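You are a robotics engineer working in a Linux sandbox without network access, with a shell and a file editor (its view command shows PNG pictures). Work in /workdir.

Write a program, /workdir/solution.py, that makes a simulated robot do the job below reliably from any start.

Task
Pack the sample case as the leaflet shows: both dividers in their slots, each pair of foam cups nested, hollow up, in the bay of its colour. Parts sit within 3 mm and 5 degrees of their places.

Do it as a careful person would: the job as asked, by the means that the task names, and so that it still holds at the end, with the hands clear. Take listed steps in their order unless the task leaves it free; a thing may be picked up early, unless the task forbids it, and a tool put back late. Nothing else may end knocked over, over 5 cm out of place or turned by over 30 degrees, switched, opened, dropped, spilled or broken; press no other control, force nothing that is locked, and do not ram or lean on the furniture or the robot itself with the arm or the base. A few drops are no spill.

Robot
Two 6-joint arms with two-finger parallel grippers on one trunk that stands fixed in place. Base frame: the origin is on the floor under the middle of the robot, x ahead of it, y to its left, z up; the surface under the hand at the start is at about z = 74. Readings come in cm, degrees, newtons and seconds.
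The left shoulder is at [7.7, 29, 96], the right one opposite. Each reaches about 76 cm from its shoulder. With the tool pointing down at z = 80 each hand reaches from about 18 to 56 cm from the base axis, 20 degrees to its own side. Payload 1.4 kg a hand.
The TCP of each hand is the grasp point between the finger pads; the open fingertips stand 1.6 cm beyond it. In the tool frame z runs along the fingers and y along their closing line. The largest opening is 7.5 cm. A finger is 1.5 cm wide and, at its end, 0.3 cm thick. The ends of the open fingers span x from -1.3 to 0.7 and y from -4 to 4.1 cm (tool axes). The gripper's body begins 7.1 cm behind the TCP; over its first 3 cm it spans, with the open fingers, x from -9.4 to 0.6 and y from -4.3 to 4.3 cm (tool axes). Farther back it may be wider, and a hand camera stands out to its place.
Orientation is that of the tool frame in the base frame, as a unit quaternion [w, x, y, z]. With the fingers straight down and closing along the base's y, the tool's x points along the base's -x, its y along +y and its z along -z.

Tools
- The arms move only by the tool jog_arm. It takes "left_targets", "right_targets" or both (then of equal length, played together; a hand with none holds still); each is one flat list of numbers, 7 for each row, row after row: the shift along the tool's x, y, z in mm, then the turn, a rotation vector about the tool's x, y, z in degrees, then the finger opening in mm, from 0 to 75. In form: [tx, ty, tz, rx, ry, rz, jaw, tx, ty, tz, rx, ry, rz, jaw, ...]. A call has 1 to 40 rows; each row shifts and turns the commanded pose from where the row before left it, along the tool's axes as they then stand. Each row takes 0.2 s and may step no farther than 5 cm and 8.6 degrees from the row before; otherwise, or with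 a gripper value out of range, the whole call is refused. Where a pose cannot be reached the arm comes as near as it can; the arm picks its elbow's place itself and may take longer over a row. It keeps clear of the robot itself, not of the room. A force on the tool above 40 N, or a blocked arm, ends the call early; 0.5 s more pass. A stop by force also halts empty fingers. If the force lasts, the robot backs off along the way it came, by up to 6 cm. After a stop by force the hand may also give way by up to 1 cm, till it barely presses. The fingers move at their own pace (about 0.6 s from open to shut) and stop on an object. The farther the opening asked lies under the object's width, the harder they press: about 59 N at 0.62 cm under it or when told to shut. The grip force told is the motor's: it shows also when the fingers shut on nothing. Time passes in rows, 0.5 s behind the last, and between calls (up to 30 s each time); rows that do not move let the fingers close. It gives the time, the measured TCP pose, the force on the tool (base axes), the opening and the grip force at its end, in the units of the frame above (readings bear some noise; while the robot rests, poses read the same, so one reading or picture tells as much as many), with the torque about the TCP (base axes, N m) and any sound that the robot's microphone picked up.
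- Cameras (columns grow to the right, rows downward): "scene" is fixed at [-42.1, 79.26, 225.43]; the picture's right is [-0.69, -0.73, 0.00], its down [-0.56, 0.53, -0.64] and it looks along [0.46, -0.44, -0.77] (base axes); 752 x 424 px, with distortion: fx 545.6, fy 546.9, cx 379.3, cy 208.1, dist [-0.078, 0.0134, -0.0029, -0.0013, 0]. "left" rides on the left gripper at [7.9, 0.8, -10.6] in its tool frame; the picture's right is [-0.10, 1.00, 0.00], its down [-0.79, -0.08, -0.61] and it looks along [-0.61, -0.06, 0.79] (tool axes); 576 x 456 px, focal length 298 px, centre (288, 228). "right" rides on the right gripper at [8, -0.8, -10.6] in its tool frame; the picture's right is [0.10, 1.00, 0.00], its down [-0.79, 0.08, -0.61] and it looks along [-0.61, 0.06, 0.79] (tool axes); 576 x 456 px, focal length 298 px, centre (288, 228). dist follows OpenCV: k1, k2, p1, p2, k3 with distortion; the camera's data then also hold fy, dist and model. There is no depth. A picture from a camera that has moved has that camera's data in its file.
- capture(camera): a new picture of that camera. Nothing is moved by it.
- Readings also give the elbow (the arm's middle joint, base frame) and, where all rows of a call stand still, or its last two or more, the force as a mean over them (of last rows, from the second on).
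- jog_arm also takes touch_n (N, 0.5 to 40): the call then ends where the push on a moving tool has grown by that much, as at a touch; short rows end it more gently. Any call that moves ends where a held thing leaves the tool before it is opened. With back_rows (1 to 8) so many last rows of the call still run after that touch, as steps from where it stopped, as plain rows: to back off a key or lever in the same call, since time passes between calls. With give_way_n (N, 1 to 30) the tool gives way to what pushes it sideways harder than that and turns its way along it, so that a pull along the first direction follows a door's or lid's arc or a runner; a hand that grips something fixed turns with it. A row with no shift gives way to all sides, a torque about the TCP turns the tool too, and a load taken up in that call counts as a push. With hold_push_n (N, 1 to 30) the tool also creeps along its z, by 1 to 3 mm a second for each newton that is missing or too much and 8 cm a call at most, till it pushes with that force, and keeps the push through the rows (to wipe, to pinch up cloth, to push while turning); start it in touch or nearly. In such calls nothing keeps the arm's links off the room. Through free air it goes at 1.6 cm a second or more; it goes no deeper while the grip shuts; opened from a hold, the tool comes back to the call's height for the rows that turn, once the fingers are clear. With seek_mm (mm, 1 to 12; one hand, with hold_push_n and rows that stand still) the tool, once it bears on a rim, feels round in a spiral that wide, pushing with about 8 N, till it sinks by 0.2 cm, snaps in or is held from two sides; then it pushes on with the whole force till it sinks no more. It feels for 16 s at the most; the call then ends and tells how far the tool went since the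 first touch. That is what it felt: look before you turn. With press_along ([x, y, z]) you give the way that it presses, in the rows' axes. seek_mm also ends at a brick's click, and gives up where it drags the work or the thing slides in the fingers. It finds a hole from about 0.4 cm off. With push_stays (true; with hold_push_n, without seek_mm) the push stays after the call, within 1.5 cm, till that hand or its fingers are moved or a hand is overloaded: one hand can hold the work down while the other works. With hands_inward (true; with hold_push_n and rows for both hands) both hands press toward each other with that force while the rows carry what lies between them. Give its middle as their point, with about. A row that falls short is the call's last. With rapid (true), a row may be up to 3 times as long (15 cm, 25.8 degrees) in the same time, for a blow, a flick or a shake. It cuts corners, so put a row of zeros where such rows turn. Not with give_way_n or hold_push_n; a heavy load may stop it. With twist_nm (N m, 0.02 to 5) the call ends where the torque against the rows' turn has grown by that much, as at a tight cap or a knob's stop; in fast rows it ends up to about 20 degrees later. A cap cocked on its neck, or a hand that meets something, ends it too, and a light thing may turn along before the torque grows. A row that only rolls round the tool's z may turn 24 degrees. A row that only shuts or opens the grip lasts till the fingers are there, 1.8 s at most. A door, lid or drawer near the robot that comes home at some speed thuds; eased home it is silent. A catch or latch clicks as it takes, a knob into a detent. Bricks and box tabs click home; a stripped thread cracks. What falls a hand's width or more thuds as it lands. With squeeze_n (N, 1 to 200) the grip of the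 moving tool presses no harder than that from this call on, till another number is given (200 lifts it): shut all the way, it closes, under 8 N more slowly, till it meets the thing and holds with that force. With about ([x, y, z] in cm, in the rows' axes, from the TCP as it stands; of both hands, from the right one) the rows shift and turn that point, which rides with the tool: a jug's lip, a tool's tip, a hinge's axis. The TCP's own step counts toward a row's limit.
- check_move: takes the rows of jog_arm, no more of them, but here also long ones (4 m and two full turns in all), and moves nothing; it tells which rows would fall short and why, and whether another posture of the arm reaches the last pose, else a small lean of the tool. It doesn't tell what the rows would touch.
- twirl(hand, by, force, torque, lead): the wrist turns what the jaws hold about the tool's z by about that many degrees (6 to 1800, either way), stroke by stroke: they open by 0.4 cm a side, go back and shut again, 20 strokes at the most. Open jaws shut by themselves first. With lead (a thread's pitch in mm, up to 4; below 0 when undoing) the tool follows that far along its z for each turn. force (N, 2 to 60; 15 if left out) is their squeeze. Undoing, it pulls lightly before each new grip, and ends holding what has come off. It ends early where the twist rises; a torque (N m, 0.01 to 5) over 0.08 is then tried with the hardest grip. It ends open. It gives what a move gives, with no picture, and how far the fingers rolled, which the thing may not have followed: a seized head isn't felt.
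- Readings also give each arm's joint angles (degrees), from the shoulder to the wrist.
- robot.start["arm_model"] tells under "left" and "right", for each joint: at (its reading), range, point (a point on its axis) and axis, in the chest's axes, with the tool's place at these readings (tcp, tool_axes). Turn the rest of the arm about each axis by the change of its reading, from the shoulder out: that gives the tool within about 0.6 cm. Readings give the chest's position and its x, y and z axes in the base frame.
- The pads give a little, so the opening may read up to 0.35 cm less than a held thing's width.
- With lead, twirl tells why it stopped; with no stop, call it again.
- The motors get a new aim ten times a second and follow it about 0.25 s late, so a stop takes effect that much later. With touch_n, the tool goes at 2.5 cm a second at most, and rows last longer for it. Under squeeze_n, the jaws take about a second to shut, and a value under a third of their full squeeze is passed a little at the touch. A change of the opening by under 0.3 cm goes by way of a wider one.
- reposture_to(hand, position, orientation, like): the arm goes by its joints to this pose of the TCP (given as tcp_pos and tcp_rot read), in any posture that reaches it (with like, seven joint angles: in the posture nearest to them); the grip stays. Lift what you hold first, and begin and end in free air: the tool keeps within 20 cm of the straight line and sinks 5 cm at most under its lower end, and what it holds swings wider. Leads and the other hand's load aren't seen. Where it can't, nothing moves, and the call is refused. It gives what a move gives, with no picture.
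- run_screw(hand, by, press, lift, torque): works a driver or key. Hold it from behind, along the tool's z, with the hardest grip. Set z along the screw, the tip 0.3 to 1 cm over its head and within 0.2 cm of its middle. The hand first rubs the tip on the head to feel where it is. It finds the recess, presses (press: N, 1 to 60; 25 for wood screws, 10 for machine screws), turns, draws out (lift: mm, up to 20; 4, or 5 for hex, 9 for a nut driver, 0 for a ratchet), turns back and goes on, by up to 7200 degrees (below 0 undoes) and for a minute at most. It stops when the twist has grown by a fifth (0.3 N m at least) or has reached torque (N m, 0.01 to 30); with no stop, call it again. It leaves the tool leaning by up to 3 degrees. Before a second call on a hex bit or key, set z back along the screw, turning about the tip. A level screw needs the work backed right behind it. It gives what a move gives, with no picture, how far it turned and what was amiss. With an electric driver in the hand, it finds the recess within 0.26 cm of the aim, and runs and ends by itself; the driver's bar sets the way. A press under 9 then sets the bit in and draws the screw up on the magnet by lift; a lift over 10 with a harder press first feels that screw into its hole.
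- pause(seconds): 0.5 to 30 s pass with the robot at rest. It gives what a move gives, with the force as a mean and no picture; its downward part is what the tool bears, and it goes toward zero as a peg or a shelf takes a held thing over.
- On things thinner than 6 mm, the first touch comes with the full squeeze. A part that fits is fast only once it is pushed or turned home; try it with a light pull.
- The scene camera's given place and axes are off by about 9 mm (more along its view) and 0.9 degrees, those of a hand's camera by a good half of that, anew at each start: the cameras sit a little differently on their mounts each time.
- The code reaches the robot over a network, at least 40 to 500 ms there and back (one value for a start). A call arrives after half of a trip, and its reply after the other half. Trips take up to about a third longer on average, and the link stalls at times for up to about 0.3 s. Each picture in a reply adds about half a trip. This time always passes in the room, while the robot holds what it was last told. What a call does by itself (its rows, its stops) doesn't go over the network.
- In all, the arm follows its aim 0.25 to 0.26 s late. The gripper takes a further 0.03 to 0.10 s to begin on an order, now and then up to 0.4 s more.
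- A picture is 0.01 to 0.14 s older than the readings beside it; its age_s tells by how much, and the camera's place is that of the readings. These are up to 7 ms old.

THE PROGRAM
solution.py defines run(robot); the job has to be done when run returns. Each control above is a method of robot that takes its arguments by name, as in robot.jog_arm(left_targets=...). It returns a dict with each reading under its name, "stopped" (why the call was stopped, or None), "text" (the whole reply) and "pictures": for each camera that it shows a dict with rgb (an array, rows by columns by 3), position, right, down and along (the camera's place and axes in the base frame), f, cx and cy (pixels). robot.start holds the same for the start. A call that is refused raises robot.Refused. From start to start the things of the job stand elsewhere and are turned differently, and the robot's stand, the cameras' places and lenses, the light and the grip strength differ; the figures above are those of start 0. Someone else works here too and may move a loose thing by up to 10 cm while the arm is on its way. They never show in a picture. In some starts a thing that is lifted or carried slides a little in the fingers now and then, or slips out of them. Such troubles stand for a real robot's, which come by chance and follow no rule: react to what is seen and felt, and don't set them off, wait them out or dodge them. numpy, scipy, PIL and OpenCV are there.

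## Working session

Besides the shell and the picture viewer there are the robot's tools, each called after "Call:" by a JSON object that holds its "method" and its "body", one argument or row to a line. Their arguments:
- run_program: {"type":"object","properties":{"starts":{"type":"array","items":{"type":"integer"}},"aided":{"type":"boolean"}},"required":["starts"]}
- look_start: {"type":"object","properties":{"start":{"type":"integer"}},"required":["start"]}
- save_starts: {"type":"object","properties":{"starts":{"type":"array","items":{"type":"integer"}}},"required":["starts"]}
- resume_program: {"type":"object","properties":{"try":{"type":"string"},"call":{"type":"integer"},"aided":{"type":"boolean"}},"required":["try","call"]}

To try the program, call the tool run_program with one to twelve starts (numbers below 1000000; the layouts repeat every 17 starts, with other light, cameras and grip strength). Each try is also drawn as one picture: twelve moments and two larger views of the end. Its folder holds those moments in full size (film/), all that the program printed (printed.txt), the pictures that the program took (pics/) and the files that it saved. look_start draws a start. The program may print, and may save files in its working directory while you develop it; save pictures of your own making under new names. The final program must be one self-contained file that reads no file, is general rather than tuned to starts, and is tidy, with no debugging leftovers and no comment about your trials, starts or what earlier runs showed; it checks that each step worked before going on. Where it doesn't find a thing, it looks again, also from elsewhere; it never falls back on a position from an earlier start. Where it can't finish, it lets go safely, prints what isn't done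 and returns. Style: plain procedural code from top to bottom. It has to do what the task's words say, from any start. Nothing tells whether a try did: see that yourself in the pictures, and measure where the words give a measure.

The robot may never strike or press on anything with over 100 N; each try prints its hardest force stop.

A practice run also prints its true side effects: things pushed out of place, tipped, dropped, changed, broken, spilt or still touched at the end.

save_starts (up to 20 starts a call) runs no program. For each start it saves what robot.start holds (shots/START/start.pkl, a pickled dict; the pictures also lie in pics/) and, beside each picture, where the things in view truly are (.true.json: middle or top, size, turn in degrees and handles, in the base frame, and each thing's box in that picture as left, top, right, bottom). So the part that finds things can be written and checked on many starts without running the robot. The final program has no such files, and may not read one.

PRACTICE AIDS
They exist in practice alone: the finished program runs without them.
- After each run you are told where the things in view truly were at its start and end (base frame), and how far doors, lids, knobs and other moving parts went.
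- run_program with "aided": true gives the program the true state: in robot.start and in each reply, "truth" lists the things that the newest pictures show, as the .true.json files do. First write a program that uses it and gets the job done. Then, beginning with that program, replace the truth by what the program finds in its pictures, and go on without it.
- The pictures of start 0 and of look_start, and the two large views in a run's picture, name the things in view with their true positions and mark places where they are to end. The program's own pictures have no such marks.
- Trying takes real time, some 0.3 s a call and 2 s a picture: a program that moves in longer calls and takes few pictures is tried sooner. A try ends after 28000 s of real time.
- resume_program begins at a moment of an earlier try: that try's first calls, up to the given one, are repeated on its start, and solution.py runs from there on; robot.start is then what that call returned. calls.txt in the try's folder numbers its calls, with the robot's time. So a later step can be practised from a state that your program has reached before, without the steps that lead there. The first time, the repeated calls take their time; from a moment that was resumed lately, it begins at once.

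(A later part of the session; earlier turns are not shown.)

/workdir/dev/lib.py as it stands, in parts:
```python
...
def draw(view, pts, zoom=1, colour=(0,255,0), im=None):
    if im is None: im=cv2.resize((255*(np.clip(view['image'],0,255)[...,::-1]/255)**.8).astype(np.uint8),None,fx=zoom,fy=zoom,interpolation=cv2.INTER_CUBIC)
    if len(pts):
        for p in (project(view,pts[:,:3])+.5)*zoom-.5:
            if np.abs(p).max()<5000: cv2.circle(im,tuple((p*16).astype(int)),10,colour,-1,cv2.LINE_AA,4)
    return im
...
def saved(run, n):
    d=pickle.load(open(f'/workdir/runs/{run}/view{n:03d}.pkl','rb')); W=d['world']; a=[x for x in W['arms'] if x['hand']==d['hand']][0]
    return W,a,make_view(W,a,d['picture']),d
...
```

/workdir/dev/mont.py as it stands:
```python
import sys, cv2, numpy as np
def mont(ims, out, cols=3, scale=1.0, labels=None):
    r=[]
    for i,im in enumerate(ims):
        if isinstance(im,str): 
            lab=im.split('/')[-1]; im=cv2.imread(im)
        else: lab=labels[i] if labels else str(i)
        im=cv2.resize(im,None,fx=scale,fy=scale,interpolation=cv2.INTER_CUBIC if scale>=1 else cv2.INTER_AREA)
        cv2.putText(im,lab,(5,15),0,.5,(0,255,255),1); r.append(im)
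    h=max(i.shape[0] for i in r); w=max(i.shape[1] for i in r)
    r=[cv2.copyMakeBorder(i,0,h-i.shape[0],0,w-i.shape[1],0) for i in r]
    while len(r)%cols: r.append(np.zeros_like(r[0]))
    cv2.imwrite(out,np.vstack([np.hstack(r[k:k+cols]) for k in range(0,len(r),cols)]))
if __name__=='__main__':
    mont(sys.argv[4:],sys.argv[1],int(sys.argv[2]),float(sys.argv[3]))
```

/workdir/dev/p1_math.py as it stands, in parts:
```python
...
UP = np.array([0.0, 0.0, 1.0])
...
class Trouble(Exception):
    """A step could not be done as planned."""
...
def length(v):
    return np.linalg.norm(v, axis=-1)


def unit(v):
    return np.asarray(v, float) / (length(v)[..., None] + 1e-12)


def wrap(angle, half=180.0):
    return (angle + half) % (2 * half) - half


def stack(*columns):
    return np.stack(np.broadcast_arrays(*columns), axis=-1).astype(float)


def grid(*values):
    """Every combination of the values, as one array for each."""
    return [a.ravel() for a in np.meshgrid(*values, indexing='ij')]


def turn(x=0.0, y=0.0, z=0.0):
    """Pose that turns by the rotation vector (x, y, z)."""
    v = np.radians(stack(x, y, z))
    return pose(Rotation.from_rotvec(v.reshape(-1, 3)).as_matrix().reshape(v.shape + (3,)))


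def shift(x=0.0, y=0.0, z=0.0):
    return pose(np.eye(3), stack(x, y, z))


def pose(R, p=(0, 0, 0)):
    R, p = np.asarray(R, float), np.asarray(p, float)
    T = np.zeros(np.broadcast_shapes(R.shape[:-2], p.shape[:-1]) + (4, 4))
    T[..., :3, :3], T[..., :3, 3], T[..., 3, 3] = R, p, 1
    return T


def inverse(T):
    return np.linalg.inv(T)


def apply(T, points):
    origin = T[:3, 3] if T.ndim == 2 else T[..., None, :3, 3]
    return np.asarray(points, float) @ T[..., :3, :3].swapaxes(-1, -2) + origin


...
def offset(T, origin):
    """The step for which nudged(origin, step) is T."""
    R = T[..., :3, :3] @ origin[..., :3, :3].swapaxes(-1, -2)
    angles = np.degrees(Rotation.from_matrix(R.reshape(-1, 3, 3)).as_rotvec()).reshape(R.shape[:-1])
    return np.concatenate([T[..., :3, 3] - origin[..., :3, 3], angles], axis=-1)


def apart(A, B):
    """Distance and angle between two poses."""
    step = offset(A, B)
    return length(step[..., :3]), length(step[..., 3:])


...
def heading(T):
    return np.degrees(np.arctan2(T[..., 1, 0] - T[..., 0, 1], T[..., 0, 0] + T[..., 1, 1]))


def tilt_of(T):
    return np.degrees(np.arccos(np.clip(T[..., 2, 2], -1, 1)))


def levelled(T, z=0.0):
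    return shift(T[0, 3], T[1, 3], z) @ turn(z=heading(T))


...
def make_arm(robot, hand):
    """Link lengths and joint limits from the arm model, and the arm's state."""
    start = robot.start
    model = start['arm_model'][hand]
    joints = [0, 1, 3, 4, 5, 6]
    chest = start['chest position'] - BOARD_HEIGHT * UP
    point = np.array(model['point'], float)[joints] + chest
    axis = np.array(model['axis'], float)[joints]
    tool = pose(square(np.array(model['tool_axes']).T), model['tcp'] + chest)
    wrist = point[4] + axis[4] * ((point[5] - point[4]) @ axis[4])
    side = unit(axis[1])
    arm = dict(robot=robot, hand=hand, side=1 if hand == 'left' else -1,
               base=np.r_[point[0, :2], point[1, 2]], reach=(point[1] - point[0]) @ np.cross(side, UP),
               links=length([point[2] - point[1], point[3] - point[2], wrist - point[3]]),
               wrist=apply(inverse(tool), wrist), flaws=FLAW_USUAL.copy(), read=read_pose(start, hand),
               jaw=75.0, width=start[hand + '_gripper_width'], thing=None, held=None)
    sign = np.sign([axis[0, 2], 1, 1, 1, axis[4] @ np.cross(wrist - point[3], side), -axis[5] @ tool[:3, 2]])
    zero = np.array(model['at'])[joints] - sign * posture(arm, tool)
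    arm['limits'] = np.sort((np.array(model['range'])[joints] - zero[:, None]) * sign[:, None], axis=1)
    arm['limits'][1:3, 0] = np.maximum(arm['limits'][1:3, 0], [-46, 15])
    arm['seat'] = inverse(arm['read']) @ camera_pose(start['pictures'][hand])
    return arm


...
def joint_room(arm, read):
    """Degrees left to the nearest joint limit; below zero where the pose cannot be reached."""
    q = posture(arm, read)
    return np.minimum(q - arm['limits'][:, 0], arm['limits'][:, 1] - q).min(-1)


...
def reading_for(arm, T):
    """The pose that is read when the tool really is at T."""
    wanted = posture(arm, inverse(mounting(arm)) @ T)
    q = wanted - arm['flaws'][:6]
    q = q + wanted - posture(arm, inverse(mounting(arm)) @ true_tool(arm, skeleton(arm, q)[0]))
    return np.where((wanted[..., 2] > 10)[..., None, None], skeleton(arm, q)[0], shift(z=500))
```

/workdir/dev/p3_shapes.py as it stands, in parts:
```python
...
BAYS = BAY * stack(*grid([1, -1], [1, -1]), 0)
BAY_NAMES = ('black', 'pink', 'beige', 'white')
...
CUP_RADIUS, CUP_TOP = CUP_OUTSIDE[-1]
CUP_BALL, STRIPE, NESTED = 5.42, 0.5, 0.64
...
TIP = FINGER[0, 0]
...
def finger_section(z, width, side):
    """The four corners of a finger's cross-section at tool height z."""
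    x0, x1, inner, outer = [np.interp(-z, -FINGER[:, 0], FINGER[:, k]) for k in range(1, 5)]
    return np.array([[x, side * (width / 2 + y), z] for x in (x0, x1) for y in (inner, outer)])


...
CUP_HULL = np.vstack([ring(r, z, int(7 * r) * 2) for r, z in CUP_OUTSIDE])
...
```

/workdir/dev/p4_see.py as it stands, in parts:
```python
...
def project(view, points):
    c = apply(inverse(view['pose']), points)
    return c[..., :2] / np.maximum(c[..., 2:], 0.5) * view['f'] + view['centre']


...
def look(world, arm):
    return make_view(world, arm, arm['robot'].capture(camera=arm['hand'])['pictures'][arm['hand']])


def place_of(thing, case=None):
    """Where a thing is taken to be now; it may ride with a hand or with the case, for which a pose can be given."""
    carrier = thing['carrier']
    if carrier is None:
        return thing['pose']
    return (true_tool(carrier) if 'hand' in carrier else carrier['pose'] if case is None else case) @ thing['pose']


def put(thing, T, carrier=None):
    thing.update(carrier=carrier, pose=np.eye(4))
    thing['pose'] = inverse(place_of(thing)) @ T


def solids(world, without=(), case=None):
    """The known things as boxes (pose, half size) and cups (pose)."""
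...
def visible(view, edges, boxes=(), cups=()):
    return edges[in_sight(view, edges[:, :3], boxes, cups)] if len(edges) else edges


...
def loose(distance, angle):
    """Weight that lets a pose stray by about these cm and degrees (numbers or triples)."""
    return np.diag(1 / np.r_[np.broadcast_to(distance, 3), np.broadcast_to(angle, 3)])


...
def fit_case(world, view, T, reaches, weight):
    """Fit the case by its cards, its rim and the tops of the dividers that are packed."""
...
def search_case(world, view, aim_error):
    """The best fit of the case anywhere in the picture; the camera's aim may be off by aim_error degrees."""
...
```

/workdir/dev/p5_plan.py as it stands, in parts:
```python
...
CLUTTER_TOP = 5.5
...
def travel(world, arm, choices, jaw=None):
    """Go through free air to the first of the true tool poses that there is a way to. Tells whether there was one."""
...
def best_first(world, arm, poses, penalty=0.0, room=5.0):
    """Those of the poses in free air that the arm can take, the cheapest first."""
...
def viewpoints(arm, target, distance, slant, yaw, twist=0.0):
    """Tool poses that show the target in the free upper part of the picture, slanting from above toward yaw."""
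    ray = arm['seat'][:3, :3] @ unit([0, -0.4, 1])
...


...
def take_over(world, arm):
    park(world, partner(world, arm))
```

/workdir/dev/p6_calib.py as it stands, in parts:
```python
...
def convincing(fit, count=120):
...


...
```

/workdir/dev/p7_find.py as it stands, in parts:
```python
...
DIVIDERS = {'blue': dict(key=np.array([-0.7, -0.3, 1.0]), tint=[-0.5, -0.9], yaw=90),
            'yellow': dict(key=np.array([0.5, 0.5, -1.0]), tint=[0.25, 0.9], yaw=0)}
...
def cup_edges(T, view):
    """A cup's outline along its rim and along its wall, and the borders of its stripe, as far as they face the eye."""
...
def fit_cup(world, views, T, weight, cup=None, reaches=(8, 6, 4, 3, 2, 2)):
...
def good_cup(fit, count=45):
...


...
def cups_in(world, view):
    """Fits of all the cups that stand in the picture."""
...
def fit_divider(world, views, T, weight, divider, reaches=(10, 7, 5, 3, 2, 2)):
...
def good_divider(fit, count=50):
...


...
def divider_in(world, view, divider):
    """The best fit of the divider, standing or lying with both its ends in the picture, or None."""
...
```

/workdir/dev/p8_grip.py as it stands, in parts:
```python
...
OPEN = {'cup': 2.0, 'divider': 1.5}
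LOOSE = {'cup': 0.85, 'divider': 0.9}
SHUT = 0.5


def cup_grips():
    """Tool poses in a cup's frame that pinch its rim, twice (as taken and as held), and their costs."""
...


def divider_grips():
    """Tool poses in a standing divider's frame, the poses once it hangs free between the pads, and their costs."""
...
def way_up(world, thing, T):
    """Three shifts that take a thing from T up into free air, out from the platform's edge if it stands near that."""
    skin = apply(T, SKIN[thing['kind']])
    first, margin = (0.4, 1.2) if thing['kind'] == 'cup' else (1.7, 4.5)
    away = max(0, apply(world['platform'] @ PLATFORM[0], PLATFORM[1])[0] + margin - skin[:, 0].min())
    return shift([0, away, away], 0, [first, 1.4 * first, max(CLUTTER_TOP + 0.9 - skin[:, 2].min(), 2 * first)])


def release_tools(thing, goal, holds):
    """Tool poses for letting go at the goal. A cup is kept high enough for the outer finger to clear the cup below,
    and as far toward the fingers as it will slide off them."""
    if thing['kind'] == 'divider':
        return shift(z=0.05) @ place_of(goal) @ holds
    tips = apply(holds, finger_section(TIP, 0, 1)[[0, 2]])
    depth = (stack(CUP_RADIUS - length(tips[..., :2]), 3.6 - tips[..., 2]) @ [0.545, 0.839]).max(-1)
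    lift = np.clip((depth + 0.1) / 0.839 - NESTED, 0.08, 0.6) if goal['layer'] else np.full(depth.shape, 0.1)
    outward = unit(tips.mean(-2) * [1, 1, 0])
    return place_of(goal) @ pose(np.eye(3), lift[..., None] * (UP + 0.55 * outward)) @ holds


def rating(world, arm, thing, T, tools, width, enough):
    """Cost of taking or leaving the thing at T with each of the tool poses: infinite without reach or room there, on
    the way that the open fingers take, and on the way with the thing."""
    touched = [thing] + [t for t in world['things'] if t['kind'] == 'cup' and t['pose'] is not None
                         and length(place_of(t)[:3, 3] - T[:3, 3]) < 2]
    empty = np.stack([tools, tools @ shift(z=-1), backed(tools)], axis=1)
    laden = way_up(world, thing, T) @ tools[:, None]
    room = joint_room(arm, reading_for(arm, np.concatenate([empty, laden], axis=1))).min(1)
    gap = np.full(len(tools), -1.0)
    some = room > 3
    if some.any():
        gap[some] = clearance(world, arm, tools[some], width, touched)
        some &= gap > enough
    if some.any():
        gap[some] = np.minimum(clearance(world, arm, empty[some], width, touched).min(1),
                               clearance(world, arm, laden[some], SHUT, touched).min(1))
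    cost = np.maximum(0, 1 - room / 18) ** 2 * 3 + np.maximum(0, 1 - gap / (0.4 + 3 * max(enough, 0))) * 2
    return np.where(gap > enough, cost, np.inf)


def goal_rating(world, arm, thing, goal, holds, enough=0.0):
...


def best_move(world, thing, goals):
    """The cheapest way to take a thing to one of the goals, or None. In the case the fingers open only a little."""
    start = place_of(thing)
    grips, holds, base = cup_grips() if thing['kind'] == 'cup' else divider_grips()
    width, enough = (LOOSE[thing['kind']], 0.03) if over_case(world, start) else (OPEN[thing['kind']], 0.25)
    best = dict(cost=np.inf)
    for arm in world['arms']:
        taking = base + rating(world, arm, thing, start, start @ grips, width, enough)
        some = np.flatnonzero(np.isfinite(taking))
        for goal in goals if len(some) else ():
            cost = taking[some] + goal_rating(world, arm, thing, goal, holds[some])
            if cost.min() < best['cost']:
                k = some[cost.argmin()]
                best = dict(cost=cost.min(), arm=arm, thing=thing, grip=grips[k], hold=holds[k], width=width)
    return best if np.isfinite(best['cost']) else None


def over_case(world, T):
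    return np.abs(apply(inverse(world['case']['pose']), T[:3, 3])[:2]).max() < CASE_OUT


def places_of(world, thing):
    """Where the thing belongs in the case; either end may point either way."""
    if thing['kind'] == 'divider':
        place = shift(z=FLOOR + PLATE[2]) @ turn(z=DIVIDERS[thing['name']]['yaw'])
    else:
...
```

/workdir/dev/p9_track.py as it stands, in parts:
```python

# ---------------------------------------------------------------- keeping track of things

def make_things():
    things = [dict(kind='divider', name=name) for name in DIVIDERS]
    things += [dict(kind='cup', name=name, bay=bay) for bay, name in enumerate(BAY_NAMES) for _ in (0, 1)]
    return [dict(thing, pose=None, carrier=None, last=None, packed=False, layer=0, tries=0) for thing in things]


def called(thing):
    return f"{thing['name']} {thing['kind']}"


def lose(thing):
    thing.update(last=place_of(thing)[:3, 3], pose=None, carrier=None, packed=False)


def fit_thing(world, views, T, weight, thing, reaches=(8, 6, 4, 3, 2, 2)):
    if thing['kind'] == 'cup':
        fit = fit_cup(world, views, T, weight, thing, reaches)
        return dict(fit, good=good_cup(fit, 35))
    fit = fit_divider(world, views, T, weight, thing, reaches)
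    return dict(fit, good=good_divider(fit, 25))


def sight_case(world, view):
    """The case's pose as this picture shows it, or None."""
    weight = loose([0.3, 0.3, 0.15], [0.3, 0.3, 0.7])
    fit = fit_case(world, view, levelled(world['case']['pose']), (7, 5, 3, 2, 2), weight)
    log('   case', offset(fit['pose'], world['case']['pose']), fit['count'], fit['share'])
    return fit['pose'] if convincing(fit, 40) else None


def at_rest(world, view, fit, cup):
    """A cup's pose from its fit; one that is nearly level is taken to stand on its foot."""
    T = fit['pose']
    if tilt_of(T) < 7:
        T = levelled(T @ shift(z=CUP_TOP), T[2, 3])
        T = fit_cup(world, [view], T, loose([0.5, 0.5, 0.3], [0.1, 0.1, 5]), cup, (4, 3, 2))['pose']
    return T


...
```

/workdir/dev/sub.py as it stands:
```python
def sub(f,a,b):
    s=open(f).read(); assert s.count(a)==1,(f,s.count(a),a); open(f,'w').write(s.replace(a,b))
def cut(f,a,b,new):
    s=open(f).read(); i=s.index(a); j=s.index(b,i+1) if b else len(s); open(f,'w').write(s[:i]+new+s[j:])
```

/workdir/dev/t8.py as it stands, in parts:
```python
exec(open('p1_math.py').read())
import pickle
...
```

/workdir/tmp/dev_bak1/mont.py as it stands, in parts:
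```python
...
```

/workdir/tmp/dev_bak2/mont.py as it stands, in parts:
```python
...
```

```bash
cd /workdir/dev; python3 - <<'E'
from sub import *
sub('p1_math.py',"[-46, 15]","[-42, 15]")
sub('p8_grip.py',"SHUT = 0.5\n","SHUT = 0.5\nHEADROOM = {'cup': 0.9, 'divider': 2.2}\n")
sub('p8_grip.py',"""    return shift([0, away, away], 0, [first, 1.4 * first, max(CLUTTER_TOP + 0.9 - skin[:, 2].min(), 2 * first)])
""","""    rise = max(CLUTTER_TOP + HEADROOM[thing['kind']] - skin[:, 2].min(), 2 * first)
    return shift([0, away, away], 0, [first, 1.4 * first, rise])
""")
cut('p8_grip.py','def release_tools(','def rating(','''def release_tools(thing, goal, holds):
    """Tool poses for letting go at the goal. An upper cup stays high enough for the outer finger to clear the lower
    one, and a little beyond it, because its far side drops first."""
    if not goal['layer']:
        return shift(z=0.1 if thing['kind'] == 'cup' else 0.05) @ place_of(goal) @ holds
    tips = apply(holds, finger_section(TIP, 0, 1)[[0, 2]])
    depth = (stack(CUP_RADIUS - length(tips[..., :2]), 3.6 - tips[..., 2]) @ [0.545, 0.839]).max(-1)
    lift = np.clip((depth + 0.1) / 0.839 - NESTED, 0.08, 0.6)
    outward = unit(tips.mean(-2) * [1, 1, 0])
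    return place_of(goal) @ pose(np.eye(3), lift[..., None] * (UP - 0.2 * outward)) @ holds


def cups_under(world, thing, T):
    """The other cups that stand where the thing at T would be nested in them."""
    return [t for t in world['things'] if t['kind'] == 'cup' and t is not thing and t['pose'] is not None
            and length(place_of(t)[:3, 3] - T[:3, 3]) < 3.5]


''')
sub('p8_grip.py',"""    touched = [thing] + [t for t in world['things'] if t['kind'] == 'cup' and t['pose'] is not None
                         and length(place_of(t)[:3, 3] - T[:3, 3]) < 2]
""","""    touched = [thing] + cups_under(world, thing, T)
""")
cut('p8_grip.py','def best_move(','def over_case(','''def best_move(world, thing, goals):
    """The cheapest way to take a thing to one of the goals, or None. In the case the fingers open only a little.
    Grips that have failed before cost extra, and so do those close to the rim of a cup underneath."""
    start = place_of(thing)
    grips, holds, base = cup_grips() if thing['kind'] == 'cup' else divider_grips()
    width, enough = (LOOSE[thing['kind']], -0.03) if over_case(world, start) else (OPEN[thing['kind']], 0.25)
    for failed in thing['failed']:
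        distance, angle = apart(grips, failed)
        base = base + 2 * ((distance < 2) & (angle < 30))
    for cup in cups_under(world, thing, start):
        above = apply(inverse(place_of(cup)) @ start @ grips, finger_section(TIP, 0, 1))[..., 2].min(-1) - CUP_TOP
        base = base + 6 * np.clip(0.3 - above, 0, 1)
    best = dict(cost=np.inf)
    for arm in world['arms']:
        taking = base + rating(world, arm, thing, start, start @ grips, width, enough)
        some = np.flatnonzero(np.isfinite(taking))
        for goal in goals if len(some) else ():
            cost = taking[some] + goal_rating(world, arm, thing, goal, holds[some])
            if cost.min() < best['cost']:
                k = some[cost.argmin()]
                best = dict(cost=cost.min(), arm=arm, thing=thing, grip=grips[k], hold=holds[k], width=width)
    return best if np.isfinite(best['cost']) else None


''')
open('p9_track.py','w').write('''

# ---------------------------------------------------------------- keeping track of things

def make_things():
    """A thing's pose is None while it is missing. `packed` is None until it has been inspected where it now is."""
    things = [dict(kind='divider', name=name) for name in DIVIDERS]
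    things += [dict(kind='cup', name=name, bay=bay) for bay, name in enumerate(BAY_NAMES) for _ in (0, 1)]
    return [dict(thing, pose=None, carrier=None, last=None, packed=None, layer=0, failed=[]) for thing in things]


def called(thing):
    return f"{thing['name']} {thing['kind']}"


def twin(world, thing):
    """The other thing of the same colour, if there is one."""
    return next((t for t in world['things'] if t['name'] == thing['name'] and t is not thing), None)


def lose(thing):
    thing.update(last=place_of(thing)[:3, 3], pose=None, carrier=None, packed=None)


def bay_of(view, fit):
    """The bay whose colour disc is most like the cup that was fitted."""
    return np.argmin(length((fit['tone'] + [0.12, 0, 0] - view['discs']) * [0.6, 1, 1]))


def fit_thing(world, views, T, weight, thing, reaches=(8, 6, 4, 3, 2, 2)):
    if thing['kind'] == 'cup':
        fit = fit_cup(world, views, T, weight, thing, reaches)
        return dict(fit, good=good_cup(fit, 35))
    fit = fit_divider(world, views, T, weight, thing, reaches)
    return dict(fit, good=good_divider(fit, 12))


def sight_case(world, view):
    """The case's pose as this picture shows it, or None if it is not about where it was."""
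    fits = []
    for x, y in ((0, 0), (0.4, 0), (-0.4, 0), (0, 0.4), (0, -0.4)):
        T = levelled(world['case']['pose']) @ shift(x, y)
        fits.append(fit_case(world, view, T, (7, 5, 3, 2, 2), loose([0.3, 0.3, 0.15], [0.3, 0.3, 0.7])))
        if fits[0]['least'] > 0.72 or fits[0]['count'] < 40:
            break
    fit = max(fits, key=lambda fit: fit['count'] * (1.1 if fit is fits[0] else 1))
    log('   case', offset(fit['pose'], world['case']['pose']), fit['count'], fit['share'], fit['least'], len(fits))
    return fit['pose'] if fit['share'] > 0.62 and fit['least'] > 0.5 else None


def at_rest(world, view, fit, cup):
    """A cup's pose from its fit; one that is nearly level is taken to stand on its foot."""
    T = fit['pose']
    if tilt_of(T) < 7:
        T = levelled(T @ shift(z=CUP_TOP), T[2, 3])
        T = fit_cup(world, [view], T, loose([0.5, 0.5, 0.3], [0.1, 0.1, 5]), cup, (4, 3, 2))['pose']
    return T


def notice(world, view):
    """Note the cups and the missing dividers that the picture shows."""
    for fit in cups_in(world, view):
        pair = [t for t in world['things'] if t.get('bay') == bay_of(view, fit)]
        distances = [5 if t['pose'] is None else length(place_of(t)[:3, 3] - fit['pose'][:3, 3]) for t in pair]
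        for distance, k in sorted(zip(distances, range(2))):
            cup = pair[k]
            if cup['carrier'] is None:
                put(cup, at_rest(world, view, fit, cup))
                log('   noticed', cup['name'], distance, cup['pose'][:3, 3], tilt_of(cup['pose']))
            if cup['carrier'] is None or distance < 4:
                break
    for divider in world['things'][:2]:
        fit = divider_in(world, view, divider) if divider['pose'] is None else None
        if fit:
            put(divider, fit['pose'])
            log('   noticed', divider['name'], fit['pose'][:3, 3], heading(fit['pose']), tilt_of(fit['pose']))


def look_at(world, target, slants=(0, 10, 20, 30, 40), distances=(30, 34), toward=None):
    """A picture of the target, taken by a free hand and, if given, looking about toward that heading; or None."""
    distance, slant, yaw, twist = grid(distances, slants, np.arange(-180, 180, 15), [0, 20, -20])
    askew = wrap(yaw, 90) / 80 if toward is None else wrap(yaw - toward) / 40
    penalty = np.abs(slant - slants[0]) / 25 + np.abs(distance - distances[0]) / 20 + np.abs(askew)
    for arm in world['arms'] if target[1] > 0 else world['arms'][::-1]:
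        poses = viewpoints(arm, target, distance, slant, yaw, twist)
        if arm['thing'] is None and (joint_room(arm, reading_for(arm, poses)) > 5).any():
            take_over(world, arm)
            if travel(world, arm, best_first(world, arm, poses, penalty), jaw=0):
                return look(world, arm)
    return None


def survey(world, wanted, enough=all):
    """Look over the table until enough of the wanted things are found, first near where one was last."""
    spots = [(-16, 0), (-8, 24), (-11, 41), (8, 39), (-8, -24), (-11, -41), (8, -39), (8, 21), (8, -21), (0, 0)]
    spots = apply(world['home'], [(x, y, 2) for x, y in spots])
    for near in [thing['last'] for thing in wanted if thing['last'] is not None][:1]:
        spots = np.vstack([[near[0], near[1], 2], spots[np.argsort(length(spots - near))]])
    views = []
    for slants, spot in itertools.product(((0, 10, 20, 30, 40), (40, 30, 20)), spots):
        if enough(thing['pose'] is not None for thing in wanted):
            break
        view = look_at(world, spot, slants, (34, 30))
        if view is not None:
            notice(world, view)
            views.append(view)
    return views


def find_case(world):
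    """Look at the case from above, and search for it if it has been moved. Gives the picture."""
    for x, y in ((0, 0), (0, 12), (0, -12), (-10, 0)):
        view = look_at(world, world['case']['pose'][:3, 3] + [x, y, 2], (15, 25, 35), (34, 30, 38))
        if view is not None:
            case = sight_case(world, view)
            if case is None:
                fit = search_case(world, view, 0)
                case = fit['pose'] if convincing(fit) else None
            if case is not None:
                world['case']['pose'] = case
                return view
    raise Trouble('the case is not to be seen')


def inspect(world, view, thing, limit):
    """Measure a thing in the case and note whether it sits within `limit` of its place. Tells whether it was seen.
    An upper cup also tells of the lower one: their walls have the same centre."""
    fit = fit_thing(world, [view], place_of(thing), loose(0.4, 3), thing)
    if not fit['good'] or thing['kind'] == 'cup' and bay_of(view, fit) != thing['bay']:
        log('INSPECT unseen', called(thing), fit['count'], fit['share'], fit.get('stripe'), fit.get('tone'))
        return False
    T = fit['pose']
    goal = min(map(place_of, places_of(world, thing)), key=lambda goal: apart(T, goal)[1])
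    if thing['kind'] == 'divider':
        misses = length(apply(T, [[-9, 0, 2], [9, 0, 2]]) - apply(goal, [[-9, 0, 2], [9, 0, 2]]))
    else:
        log('   free', offset(T, goal))
        if abs(T[2, 3] - goal[2, 3]) < 0.3 and apart(T, goal)[1] < 8:
            T = pose(T[:3, :3], np.r_[T[:2, 3], goal[2, 3]])
            tilt = 2 if thing['layer'] or tilt_of(T) > 4 else 0.05
            T = T if tilt == 2 else T @ shift(z=CUP_TOP) @ turn(*offset(levelled(T), T)[3:] @ T[:3, :3]) @ shift(z=-CUP_TOP)
            T = fit_thing(world, [view], T, loose([0.4, 0.4, 0.03], [tilt, tilt, 3]), thing, (4, 3, 2, 2))['pose']
        marks = np.outer([0, 1.8, CUP_BALL * thing['layer']], UP)
        misses = length(apply(T, marks) - apply(goal, marks)) - np.array([0.04, 0, 0.02]) * thing['layer']
    thing['packed'] = bool(misses.max() < limit and apart(T, goal)[1] < 16 * limit)
    put(thing, goal if thing['packed'] and thing['kind'] == 'divider' else T, world['case'])
    log('INSPECT', called(thing), thing['layer'], thing['packed'], misses, offset(T, goal), fit['count'], fit['share'])
    return True


def inspect_closely(world, thing, limit):
    """Inspect a thing in the case from the side, from one viewpoint after another until it is seen."""
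    middle = place_of(thing)[:3, 3]
    first = heading(place_of(thing)) + 70 if thing['kind'] == 'divider' else -90 * np.sign(middle[1])
    for toward in first + np.array([0, 120, 240]):
        slants, distances = ((20, 30, 40), (21, 24, 28)) if thing['kind'] == 'cup' else ((35, 45, 25), (28, 32))
        view = look_at(world, middle + 2 * UP, slants, distances, toward)
        case = None if view is None else sight_case(world, view)
        if case is not None:
            world['case']['pose'] = case
            if inspect(world, view, thing, limit):
                return
    lose(thing)


def review(world):
    """Find the case anew, check what is packed and not covered, and note what else has got into the picture."""
    view = find_case(world)
    doubtful = []
    for thing in world['things']:
        other = twin(world, thing)
        covered = other is not None and other['packed'] and other['layer'] > thing['layer']
        if thing['packed'] and not covered and not (inspect(world, view, thing, ACCEPTED) and thing['packed']):
            doubtful.append(thing)
    for thing in doubtful:
        inspect_closely(world, thing, ACCEPTED)
    if not all(thing['packed'] for thing in world['things']):
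        notice(world, view)
''')
sub('p9_track.py',"def make_things():","AIMED_AT, ACCEPTED = 0.24, 0.3\n\n\ndef make_things():")
E
cat > t33.py <<'E'
# inspect vs truth on saved views
from lib import *
cv2.setNumThreads(1)
import builtins
L=[]
def log(*a): L.append(a)
import lib; 
inspect.__globals__['log']=log
for run,ns in (('015_start2',range(55,141)),('011_start4',range(55,121))):
  for n in ns:
    W,a,v,d=saved(run,n)
    if not d['who'].startswith(('set_down','look_at<insp','look_at<find')) or not d['truth']: continue
    for i,t in enumerate(W['things']):
        t.setdefault('packed',False); t.setdefault('layer',0)
    c=sight_case(W,v)
    if c is None: print(n,'nocase'); continue
    W['case']['pose']=c
    C=[t for t in d['truth'] if t['name']=='sample case'][0]
    for t in W['things'][2:]:
        if t['pose'] is None or not over_case(W,place_of(t)): continue
        t['layer']=int(place_of(t)[2,3]>0.8)
        tr=[(np.array(x['centre'])-C['centre'],x) for x in d['truth'] if x['name']=='foam cup']
        tr=[(e,x) for e,x in tr if length(e[:2]-BAYS[t['bay'],:2])<3]
        if len(tr)!=t['layer']+1: continue
        e,x=max(tr,key=lambda p:p[0][2]); L.clear()
        if inspect(W,v,t,.24):
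            T=inverse(c)@place_of(t); m=apply(T,[0,0,1.8]); 
            print(n,d['who'][:12],t['name'],t['layer'],t['packed'],'err',m[:2]-e[:2],'tilt %.1f/%d'%(tilt_of(T),x['tilt']),'yaw %.1f'%wrap(heading(T)-x['yaw'],90),'free',L[0][1])
        else: print(n,d['who'][:12],L[-1])
E
python3 t33.py
```

```text
61 set_down<del black 0 True err [-0.03  0.01] tilt 0.3/0 yaw 0.3 free [-0.06 -0.07 -0.06 -0.22 -0.41  0.08]
69 set_down<del black 0 True err [-0.02 -0.09] tilt 0.1/0 yaw -0.0 free [-0.1  -0.09 -0.06  0.59  0.08  0.19]
69 set_down<del pink 0 True err [-0.06 -0.03] tilt 0.1/0 yaw 0.3 free [-0.05 -0.02 -0.02 -0.24  0.24  0.33]
76 set_down<del black 0 True err [-0.08  0.03] tilt 0.3/0 yaw -0.1 free [-0.06 -0.07 -0.06 -0.32  0.17 -0.14]
76 set_down<del ('INSPECT unseen', 'pink cup', np.int64(20), np.float64(0.9523809523809523), np.float64(0.0), None)
76 set_down<del beige 0 True err [ 0.06 -0.03] tilt 0.3/0 yaw -0.1 free [-0.08 -0.12 -0.09 -0.22 -0.41 -0.17]
83 set_down<del black 0 True err [-0.06  0.1 ] tilt 0.3/0 yaw 0.0 free [-0.07 -0.06 -0.09 -0.23 -0.71  0.37]
83 set_down<del ('INSPECT unseen', 'pink cup', np.int64(33), np.float64(0.9705882352941176), np.float64(0.18), array([2.45, 0.49, 0.19]))
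83 set_down<del beige 0 False err [-0.01 -0.01] tilt 0.3/0 yaw 0.3 free [-0.2  -0.15 -0.11 -0.16  0.   -0.13]
83 set_down<del white 0 True err [0.   0.08] tilt 0.3/0 yaw 0.5 free [-0.01 -0.17 -0.04 -0.7  -0.07  0.49]
90 set_down<del black 1 False err [-0.06  0.06] tilt 2.4/3 yaw -0.4 free [-0.21  0.11 -0.08  1.72  1.26 -0.29]
90 set_down<del pink 0 True err [-0.12  0.  ] tilt 0.3/0 yaw 0.1 free [ 0.01 -0.04 -0.08 -0.07 -1.04  0.12]
90 set_down<del beige 0 False err [-0.01 -0.05] tilt 0.3/0 yaw -0.2 free [-0.17 -0.11 -0.1  -0.1   0.    0.1 ]
90 set_down<del ('INSPECT unseen', 'white cup', np.int64(0), np.float64(0.0), np.float64(0.0), None)
91 look_at<insp black 1 False err [-0.01  0.21] tilt 2.1/3 yaw -0.2 free [-0.26  0.16 -0.03 -1.28  1.8  -0.24]
91 look_at<insp pink 0 True err [-0.05 -0.06] tilt 0.1/0 yaw 0.4 free [-0.04 -0.32 -0.08  1.82  0.17  0.23]
91 look_at<insp beige 0 True err [ 0.05 -0.02] tilt 0.1/0 yaw -0.2 free [-0.19 -0.14 -0.05 -0.22  0.5  -0.05]
91 look_at<insp white 0 True err [0.01 0.08] tilt 0.1/0 yaw 0.8 free [-0.02 -0.18 -0.03 -0.18 -0.26  0.88]
98 look_at<insp black 0 False err [0.   0.06] tilt 0.1/0 yaw 0.1 free [ 0.21 -0.01 -0.03 -0.92  0.05 -5.86]
98 look_at<insp pink 0 True err [-0.05 -0.04] tilt 0.1/0 yaw 0.3 free [-0.03 -0.07 -0.04 -0.62 -0.4   0.38]
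98 look_at<insp beige 0 True err [ 0.05 -0.02] tilt 0.1/0 yaw -0.2 free [-0.19 -0.14 -0.05 -0.1   0.37 -0.12]
98 look_at<insp white 0 True err [0.02 0.09] tilt 0.1/0 yaw 0.6 free [-0.02 -0.17 -0.04 -0.38 -0.18  0.93]
105 set_down<del black 0 True err [-0.07  0.03] tilt 0.2/0 yaw -0.4 free [ 0.    0.14 -0.05 -0.2  -0.42  0.63]
105 set_down<del ('INSPECT unseen', 'pink cup', np.int64(21), np.float64(0.9130434782608695), np.float64(0.0), array([2.32, 0.49, 0.18]))
105 set_down<del beige 0 False err [-0.01 -0.  ] tilt 0.2/0 yaw -0.4 free [-0.2  -0.12 -0.07 -0.2  -0.08 -0.43]
105 set_down<del white 0 True err [-0.08  0.06] tilt 0.2/0 yaw 0.3 free [-0.06 -0.2  -0.05 -0.66 -0.37  0.18]
112 set_down<del black 1 True err [-0.04 -0.  ] tilt 2.9/3 yaw -0.1 free [ 0.   -0.07 -0.05 -2.81  0.17  0.86]
112 set_down<del ('INSPECT unseen', 'pink cup', np.int64(15), np.float64(1.0), np.float64(0.0), array([2.26, 0.54, 0.21]))
112 set_down<del beige 0 False err [-0.02 -0.01] tilt 0.2/0 yaw -0.4 free [-0.21 -0.12 -0.08 -0.09  0.03 -0.45]
112 set_down<del white 0 True err [-0.09  0.04] tilt 0.2/0 yaw 0.3 free [-0.07 -0.2  -0.04 -0.85 -0.52  0.11]
119 set_down<del ('INSPECT unseen', 'black cup', np.int64(20), np.float64(0.8333333333333334), np.float64(0.0), None)
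119 set_down<del pink 1 False err [-0.05 -0.05] tilt 3.0/3 yaw 0.2 free [-0.24 -0.24  0.05 -2.41  1.97  0.43]
119 set_down<del ('INSPECT unseen', 'beige cup', np.int64(0), np.float64(0.0), np.float64(0.0), None)
119 set_down<del white 0 True err [-0.08 -0.  ] tilt 0.2/0 yaw 0.4 free [-0.09 -0.22 -0.03 -0.2   0.05  0.3 ]
120 look_at<insp ('INSPECT unseen', 'black cup', np.int64(5), np.float64(0.8333333333333334), np.float64(0.0), None)
120 look_at<insp pink 1 False err [ 0.01 -0.06] tilt 3.1/3 yaw 0.1 free [-0.15 -0.19  0.07 -1.83  2.    0.16]
120 look_at<insp ('INSPECT unseen', 'beige cup', np.int64(15), np.float64(0.9375), np.float64(0.0), None)
120 look_at<insp white 0 True err [0.   0.06] tilt 0.1/0 yaw 0.5 free [-0.03 -0.2  -0.02 -0.67  0.08  0.75]
124 look_at<find black 1 False err [-0.06 -0.05] tilt 4.5/3 yaw 0.1 free [ 0.08 -0.1  -0.06 -2.66 -3.33  1.15]
124 look_at<find beige 0 True err [ 0.02 -0.04] tilt 0.2/0 yaw -0.2 free [-0.18 -0.1  -0.11  0.1  -0.12 -0.22]
124 look_at<find white 0 True err [-0.04  0.03] tilt 0.2/0 yaw 0.3 free [-0.04 -0.23 -0.03 -0.93 -0.21  0.28]
125 look_at<insp black 1 False err [0.01 0.08] tilt 4.0/3 yaw -0.1 free [-0.02 -0.06 -0.05 -3.55  0.89  1.02]
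125 look_at<insp beige 0 True err [ 0.04 -0.04] tilt 0.2/0 yaw -0.0 free [-0.13 -0.14  0.01  0.42 -1.55 -0.47]
125 look_at<insp white 0 True err [0.02 0.04] tilt 0.2/0 yaw 0.7 free [-0.   -0.22 -0.01 -0.77 -0.08  0.85]
126 look_at<insp black 1 False err [0.01 0.08] tilt 3.9/3 yaw -0.1 free [-0.02 -0.05 -0.05 -3.48  0.95  1.03]
126 look_at<insp beige 0 True err [ 0.04 -0.04] tilt 0.2/0 yaw 0.0 free [-0.14 -0.14  0.01  0.47 -1.57 -0.44]
126 look_at<insp white 0 True err [0.02 0.04] tilt 0.2/0 yaw 0.6 free [ 0.02 -0.19  0.01 -0.7  -0.14  0.83]
127 look_at<insp black 1 True err [ 0.01 -0.03] tilt 1.4/3 yaw -0.1 free [ 0.   -0.09 -0.03 -1.51  0.51  0.93]
127 look_at<insp beige 0 True err [ 0.05 -0.02] tilt 0.1/0 yaw -0.1 free [-0.2  -0.15 -0.05 -0.23  0.32  0.01]
127 look_at<insp white 0 True err [0.01 0.06] tilt 0.1/0 yaw 0.4 free [-0.01 -0.18 -0.03 -0.15 -0.14  0.56]
128 look_at<insp ('INSPECT unseen', 'black cup', np.int64(17), np.float64(0.85), np.float64(0.0), None)
128 look_at<insp beige 0 True err [0.03 0.01] tilt 0.2/0 yaw 0.4 free [-0.21 -0.12 -0.07  0.42 -1.4   0.22]
128 look_at<insp white 0 True err [-0.    0.06] tilt 0.2/0 yaw 0.5 free [-0.03 -0.19 -0.02 -0.68  0.03  0.78]
129 look_at<insp black 1 True err [-0.05 -0.08] tilt 1.0/3 yaw 0.4 free [-0.   -0.06 -0.04 -0.9  -0.49  1.45]
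129 look_at<insp beige 0 False err [-0.01 -0.09] tilt 0.1/0 yaw -0.1 free [-0.2  -0.16 -0.04  0.3  -0.61 -0.18]
129 look_at<insp ('INSPECT unseen', 'white cup', np.int64(31), np.float64(0.9393939393939394), np.float64(0.06792831965400824), array([2.63, 0.02, 0.1 ]))
130 look_at<insp black 1 False err [-0.01 -0.17] tilt 3.6/3 yaw 0.5 free [ 0.   -0.27  0.19  2.32 -0.58  1.47]
130 look_at<insp beige 0 True err [ 0.04 -0.07] tilt 0.2/0 yaw -0.2 free [-0.19 -0.11 -0.06  0.51 -0.11 -0.39]
130 look_at<insp white 0 True err [-0.02 -0.01] tilt 0.2/0 yaw 0.2 free [-0.1  -0.06 -0.18 -0.49 -0.38  0.62]
131 look_at<insp black 1 True err [-0.02 -0.01] tilt 2.5/3 yaw 0.2 free [ 0.03 -0.12 -0.08 -2.63  0.07  1.07]
131 look_at<insp beige 0 True err [0.02 0.02] tilt 0.2/0 yaw -0.0 free [-0.18 -0.21 -0.13 -1.13 -0.24 -0.04]
131 look_at<insp ('INSPECT unseen', 'white cup', np.int64(60), np.float64(0.8955223880597015), np.float64(0.007378521597424859), array([2.64, 0.02, 0.09]))
132 look_at<insp ('INSPECT unseen', 'black cup', np.int64(0), np.float64(0.0), np.float64(0.0), None)
132 look_at<insp ('INSPECT unseen', 'beige cup', np.int64(10), np.float64(1.0), np.float64(0.0), None)
132 look_at<insp white 0 True err [-0.02  0.05] tilt 0.4/0 yaw 0.5 free [-0.03 -0.28 -0.11 -1.22 -0.26  0.53]
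67 set_down<run black cup 0 False err [-0.02  0.04] tilt 0.1/0 yaw 0.0 free [ 0.27  0.15 -0.07  0.25 -0.61  0.17]
75 set_down<run black cup 0 False err [0.03 0.05] tilt 0.1/0 yaw -0.2 free [ 0.23  0.13 -0.09 -0.16  0.02 -0.07]
75 set_down<run pink cup 0 True err [0.01 0.08] tilt 0.1/0 yaw -0.1 free [ 0.12 -0.07 -0.04 -0.69 -0.06 -0.97]
82 set_down<run black cup 0 False err [-0.03  0.05] tilt 0.2/0 yaw -0.5 free [ 0.16  0.15  0.01  0.06  0.22 -0.09]
82 set_down<run pink cup 0 True err [-0.06  0.06] tilt 0.2/0 yaw 0.5 free [ 0.06 -0.05 -0.01 -0.03 -0.25 -0.55]
82 set_down<run beige cup 0 False err [0.01 0.04] tilt 0.2/0 yaw -0.5 free [ 0.45 -0.45 -0.05 -0.12 -0.4   0.52]
89 set_down<run black cup 0 False err [-0.02  0.09] tilt 0.0/0 yaw -0.2 free [ 0.26  0.16 -0.06  0.19 -0.57  0.21]
89 set_down<run ('INSPECT unseen', 'pink cup cup', np.int64(33), np.float64(0.868421052631579), np.float64(0.17810684571206525), array([2.39, 0.43, 0.05]))
89 set_down<run beige cup 0 False err [0.01 0.05] tilt 0.0/0 yaw -0.2 free [ 0.41 -0.46 -0.06 -0.28 -0.16  0.72]
89 set_down<run white cup 0 False err [ 0.01 -0.01] tilt 0.0/0 yaw 0.4 free [-0.2  -0.24 -0.02 -0.46  0.16  2.3 ]
96 set_down<run black cup 1 False err [ 0.04 -0.02] tilt 4.9/6 yaw -0.4 free [-0.19 -0.1  -0.12 -0.76  3.25  5.57]
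96 set_down<run pink cup 0 True err [0.01 0.07] tilt 0.2/0 yaw -0.2 free [ 0.15 -0.09 -0.05 -0.46 -0.4  -1.07]
96 set_down<run beige cup 0 False err [-0.01  0.03] tilt 0.2/0 yaw -0.6 free [ 0.39 -0.41  0.01  0.49 -0.52  0.33]
96 set_down<run ('INSPECT unseen', 'white cup cup', np.int64(2), np.float64(0.4), np.float64(0.0), None)
104 set_down<run ('INSPECT unseen', 'black cup cup', np.int64(28), np.float64(0.717948717948718), np.float64(0.0), array([ 1.93, -0.01, -0.06]))
104 set_down<run pink cup 1 False err [0.08 0.01] tilt 4.6/5 yaw -0.1 free [-0.26 -0.37  0.03 -1.97  4.15 -1.1 ]
104 set_down<run ('INSPECT unseen', 'beige cup cup', np.int64(0), np.float64(0.0), np.float64(0.0), None)
104 set_down<run white cup 0 False err [ 0.02 -0.05] tilt 0.1/0 yaw 0.4 free [-0.18 -0.27 -0.07  0.22  0.19  2.28]
111 set_down<run ('INSPECT unseen', 'black cup cup', np.int64(9), np.float64(0.8181818181818182), np.float64(0.10435264950264286), None)
111 set_down<run pink cup 1 False err [0.05 0.02] tilt 4.7/5 yaw -0.3 free [-0.14 -0.4  -0.11 -2.54  3.46 -1.18]
111 set_down<run beige cup 1 False err [-0.02  0.21] tilt 3.5/3 yaw -0.8 free [-0.05  0.2  -0.25 -0.53  1.74  2.07]
111 set_down<run white cup 0 False err [ 0.01 -0.04] tilt 0.2/0 yaw 0.4 free [-0.2  -0.24 -0.05  0.12  0.19  2.46]
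120 set_down<run black cup 1 False err [-0.03  0.  ] tilt 4.7/6 yaw -0.8 free [-0.48 -0.02  0.06  0.34  4.57  3.38]
120 set_down<run pink cup 1 False err [0.08 0.03] tilt 4.3/5 yaw -0.4 free [-0.26 -0.34  0.02 -2.    3.86 -1.17]
120 set_down<run ('INSPECT unseen', 'beige cup cup', np.int64(33), np.float64(0.7333333333333333), np.float64(0.09999999999999999), array([2.57, 0.24, 0.29]))
120 set_down<run ('INSPECT unseen', 'white cup cup', np.int64(52), np.float64(0.4642857142857143), np.float64(0.06471854309444447), array([2.69, 0.  , 0.01]))
```

```bash
cd /workdir/dev; cat > t34.py <<'E'
from lib import *
ims=[];labs=[]
for run,n,b in [('015_start2',n,0) for n in (90,112,124,125,127,129,130)]+[('015_start2',120,1),('011_start4',120,0)]:
    W,a,v,d=saved(run,n)
    for t in W['things']: t.setdefault('packed',False); t.setdefault('layer',0)
    W['case']['pose']=sight_case(W,v)
    t=max([t for t in W['things'] if t.get('bay')==b],key=lambda t:place_of(t)[2,3])
    fit=fit_thing(W,[v],place_of(t),loose(.4,3),t); T=fit['pose']
    uv=project(v,apply(T,CUP_HULL)); c=(uv.min(0)+uv.max(0))/2; h=(uv.max(0)-uv.min(0)).max()/2+12
    z=300/h; vv=dict(v,image=255*(np.clip(v['image'],0,255)/255)**(.6 if b==0 else 1))
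    bx,cu=solids(W,[t]); cu=[o for o in cu if length(o[:3,3]-T[:3,3])>5]
    im=draw(vv,[],z)
    for e,col in zip(cup_edges(T,v),((0,255,0),(0,0,255),(255,255,0))): draw(vv,visible(v,e,bx,cu),z,col,im)
    ims.append(cv2.getRectSubPix(im,(600,600),tuple(c*z))); labs.append('%d %s'%(n,offset(T,levelled(T))[3:]))
mont(ims,'../tmp/m.png',3,1,labs)
E
python3 t34.py >/dev/null
```

```text
(no output)
```

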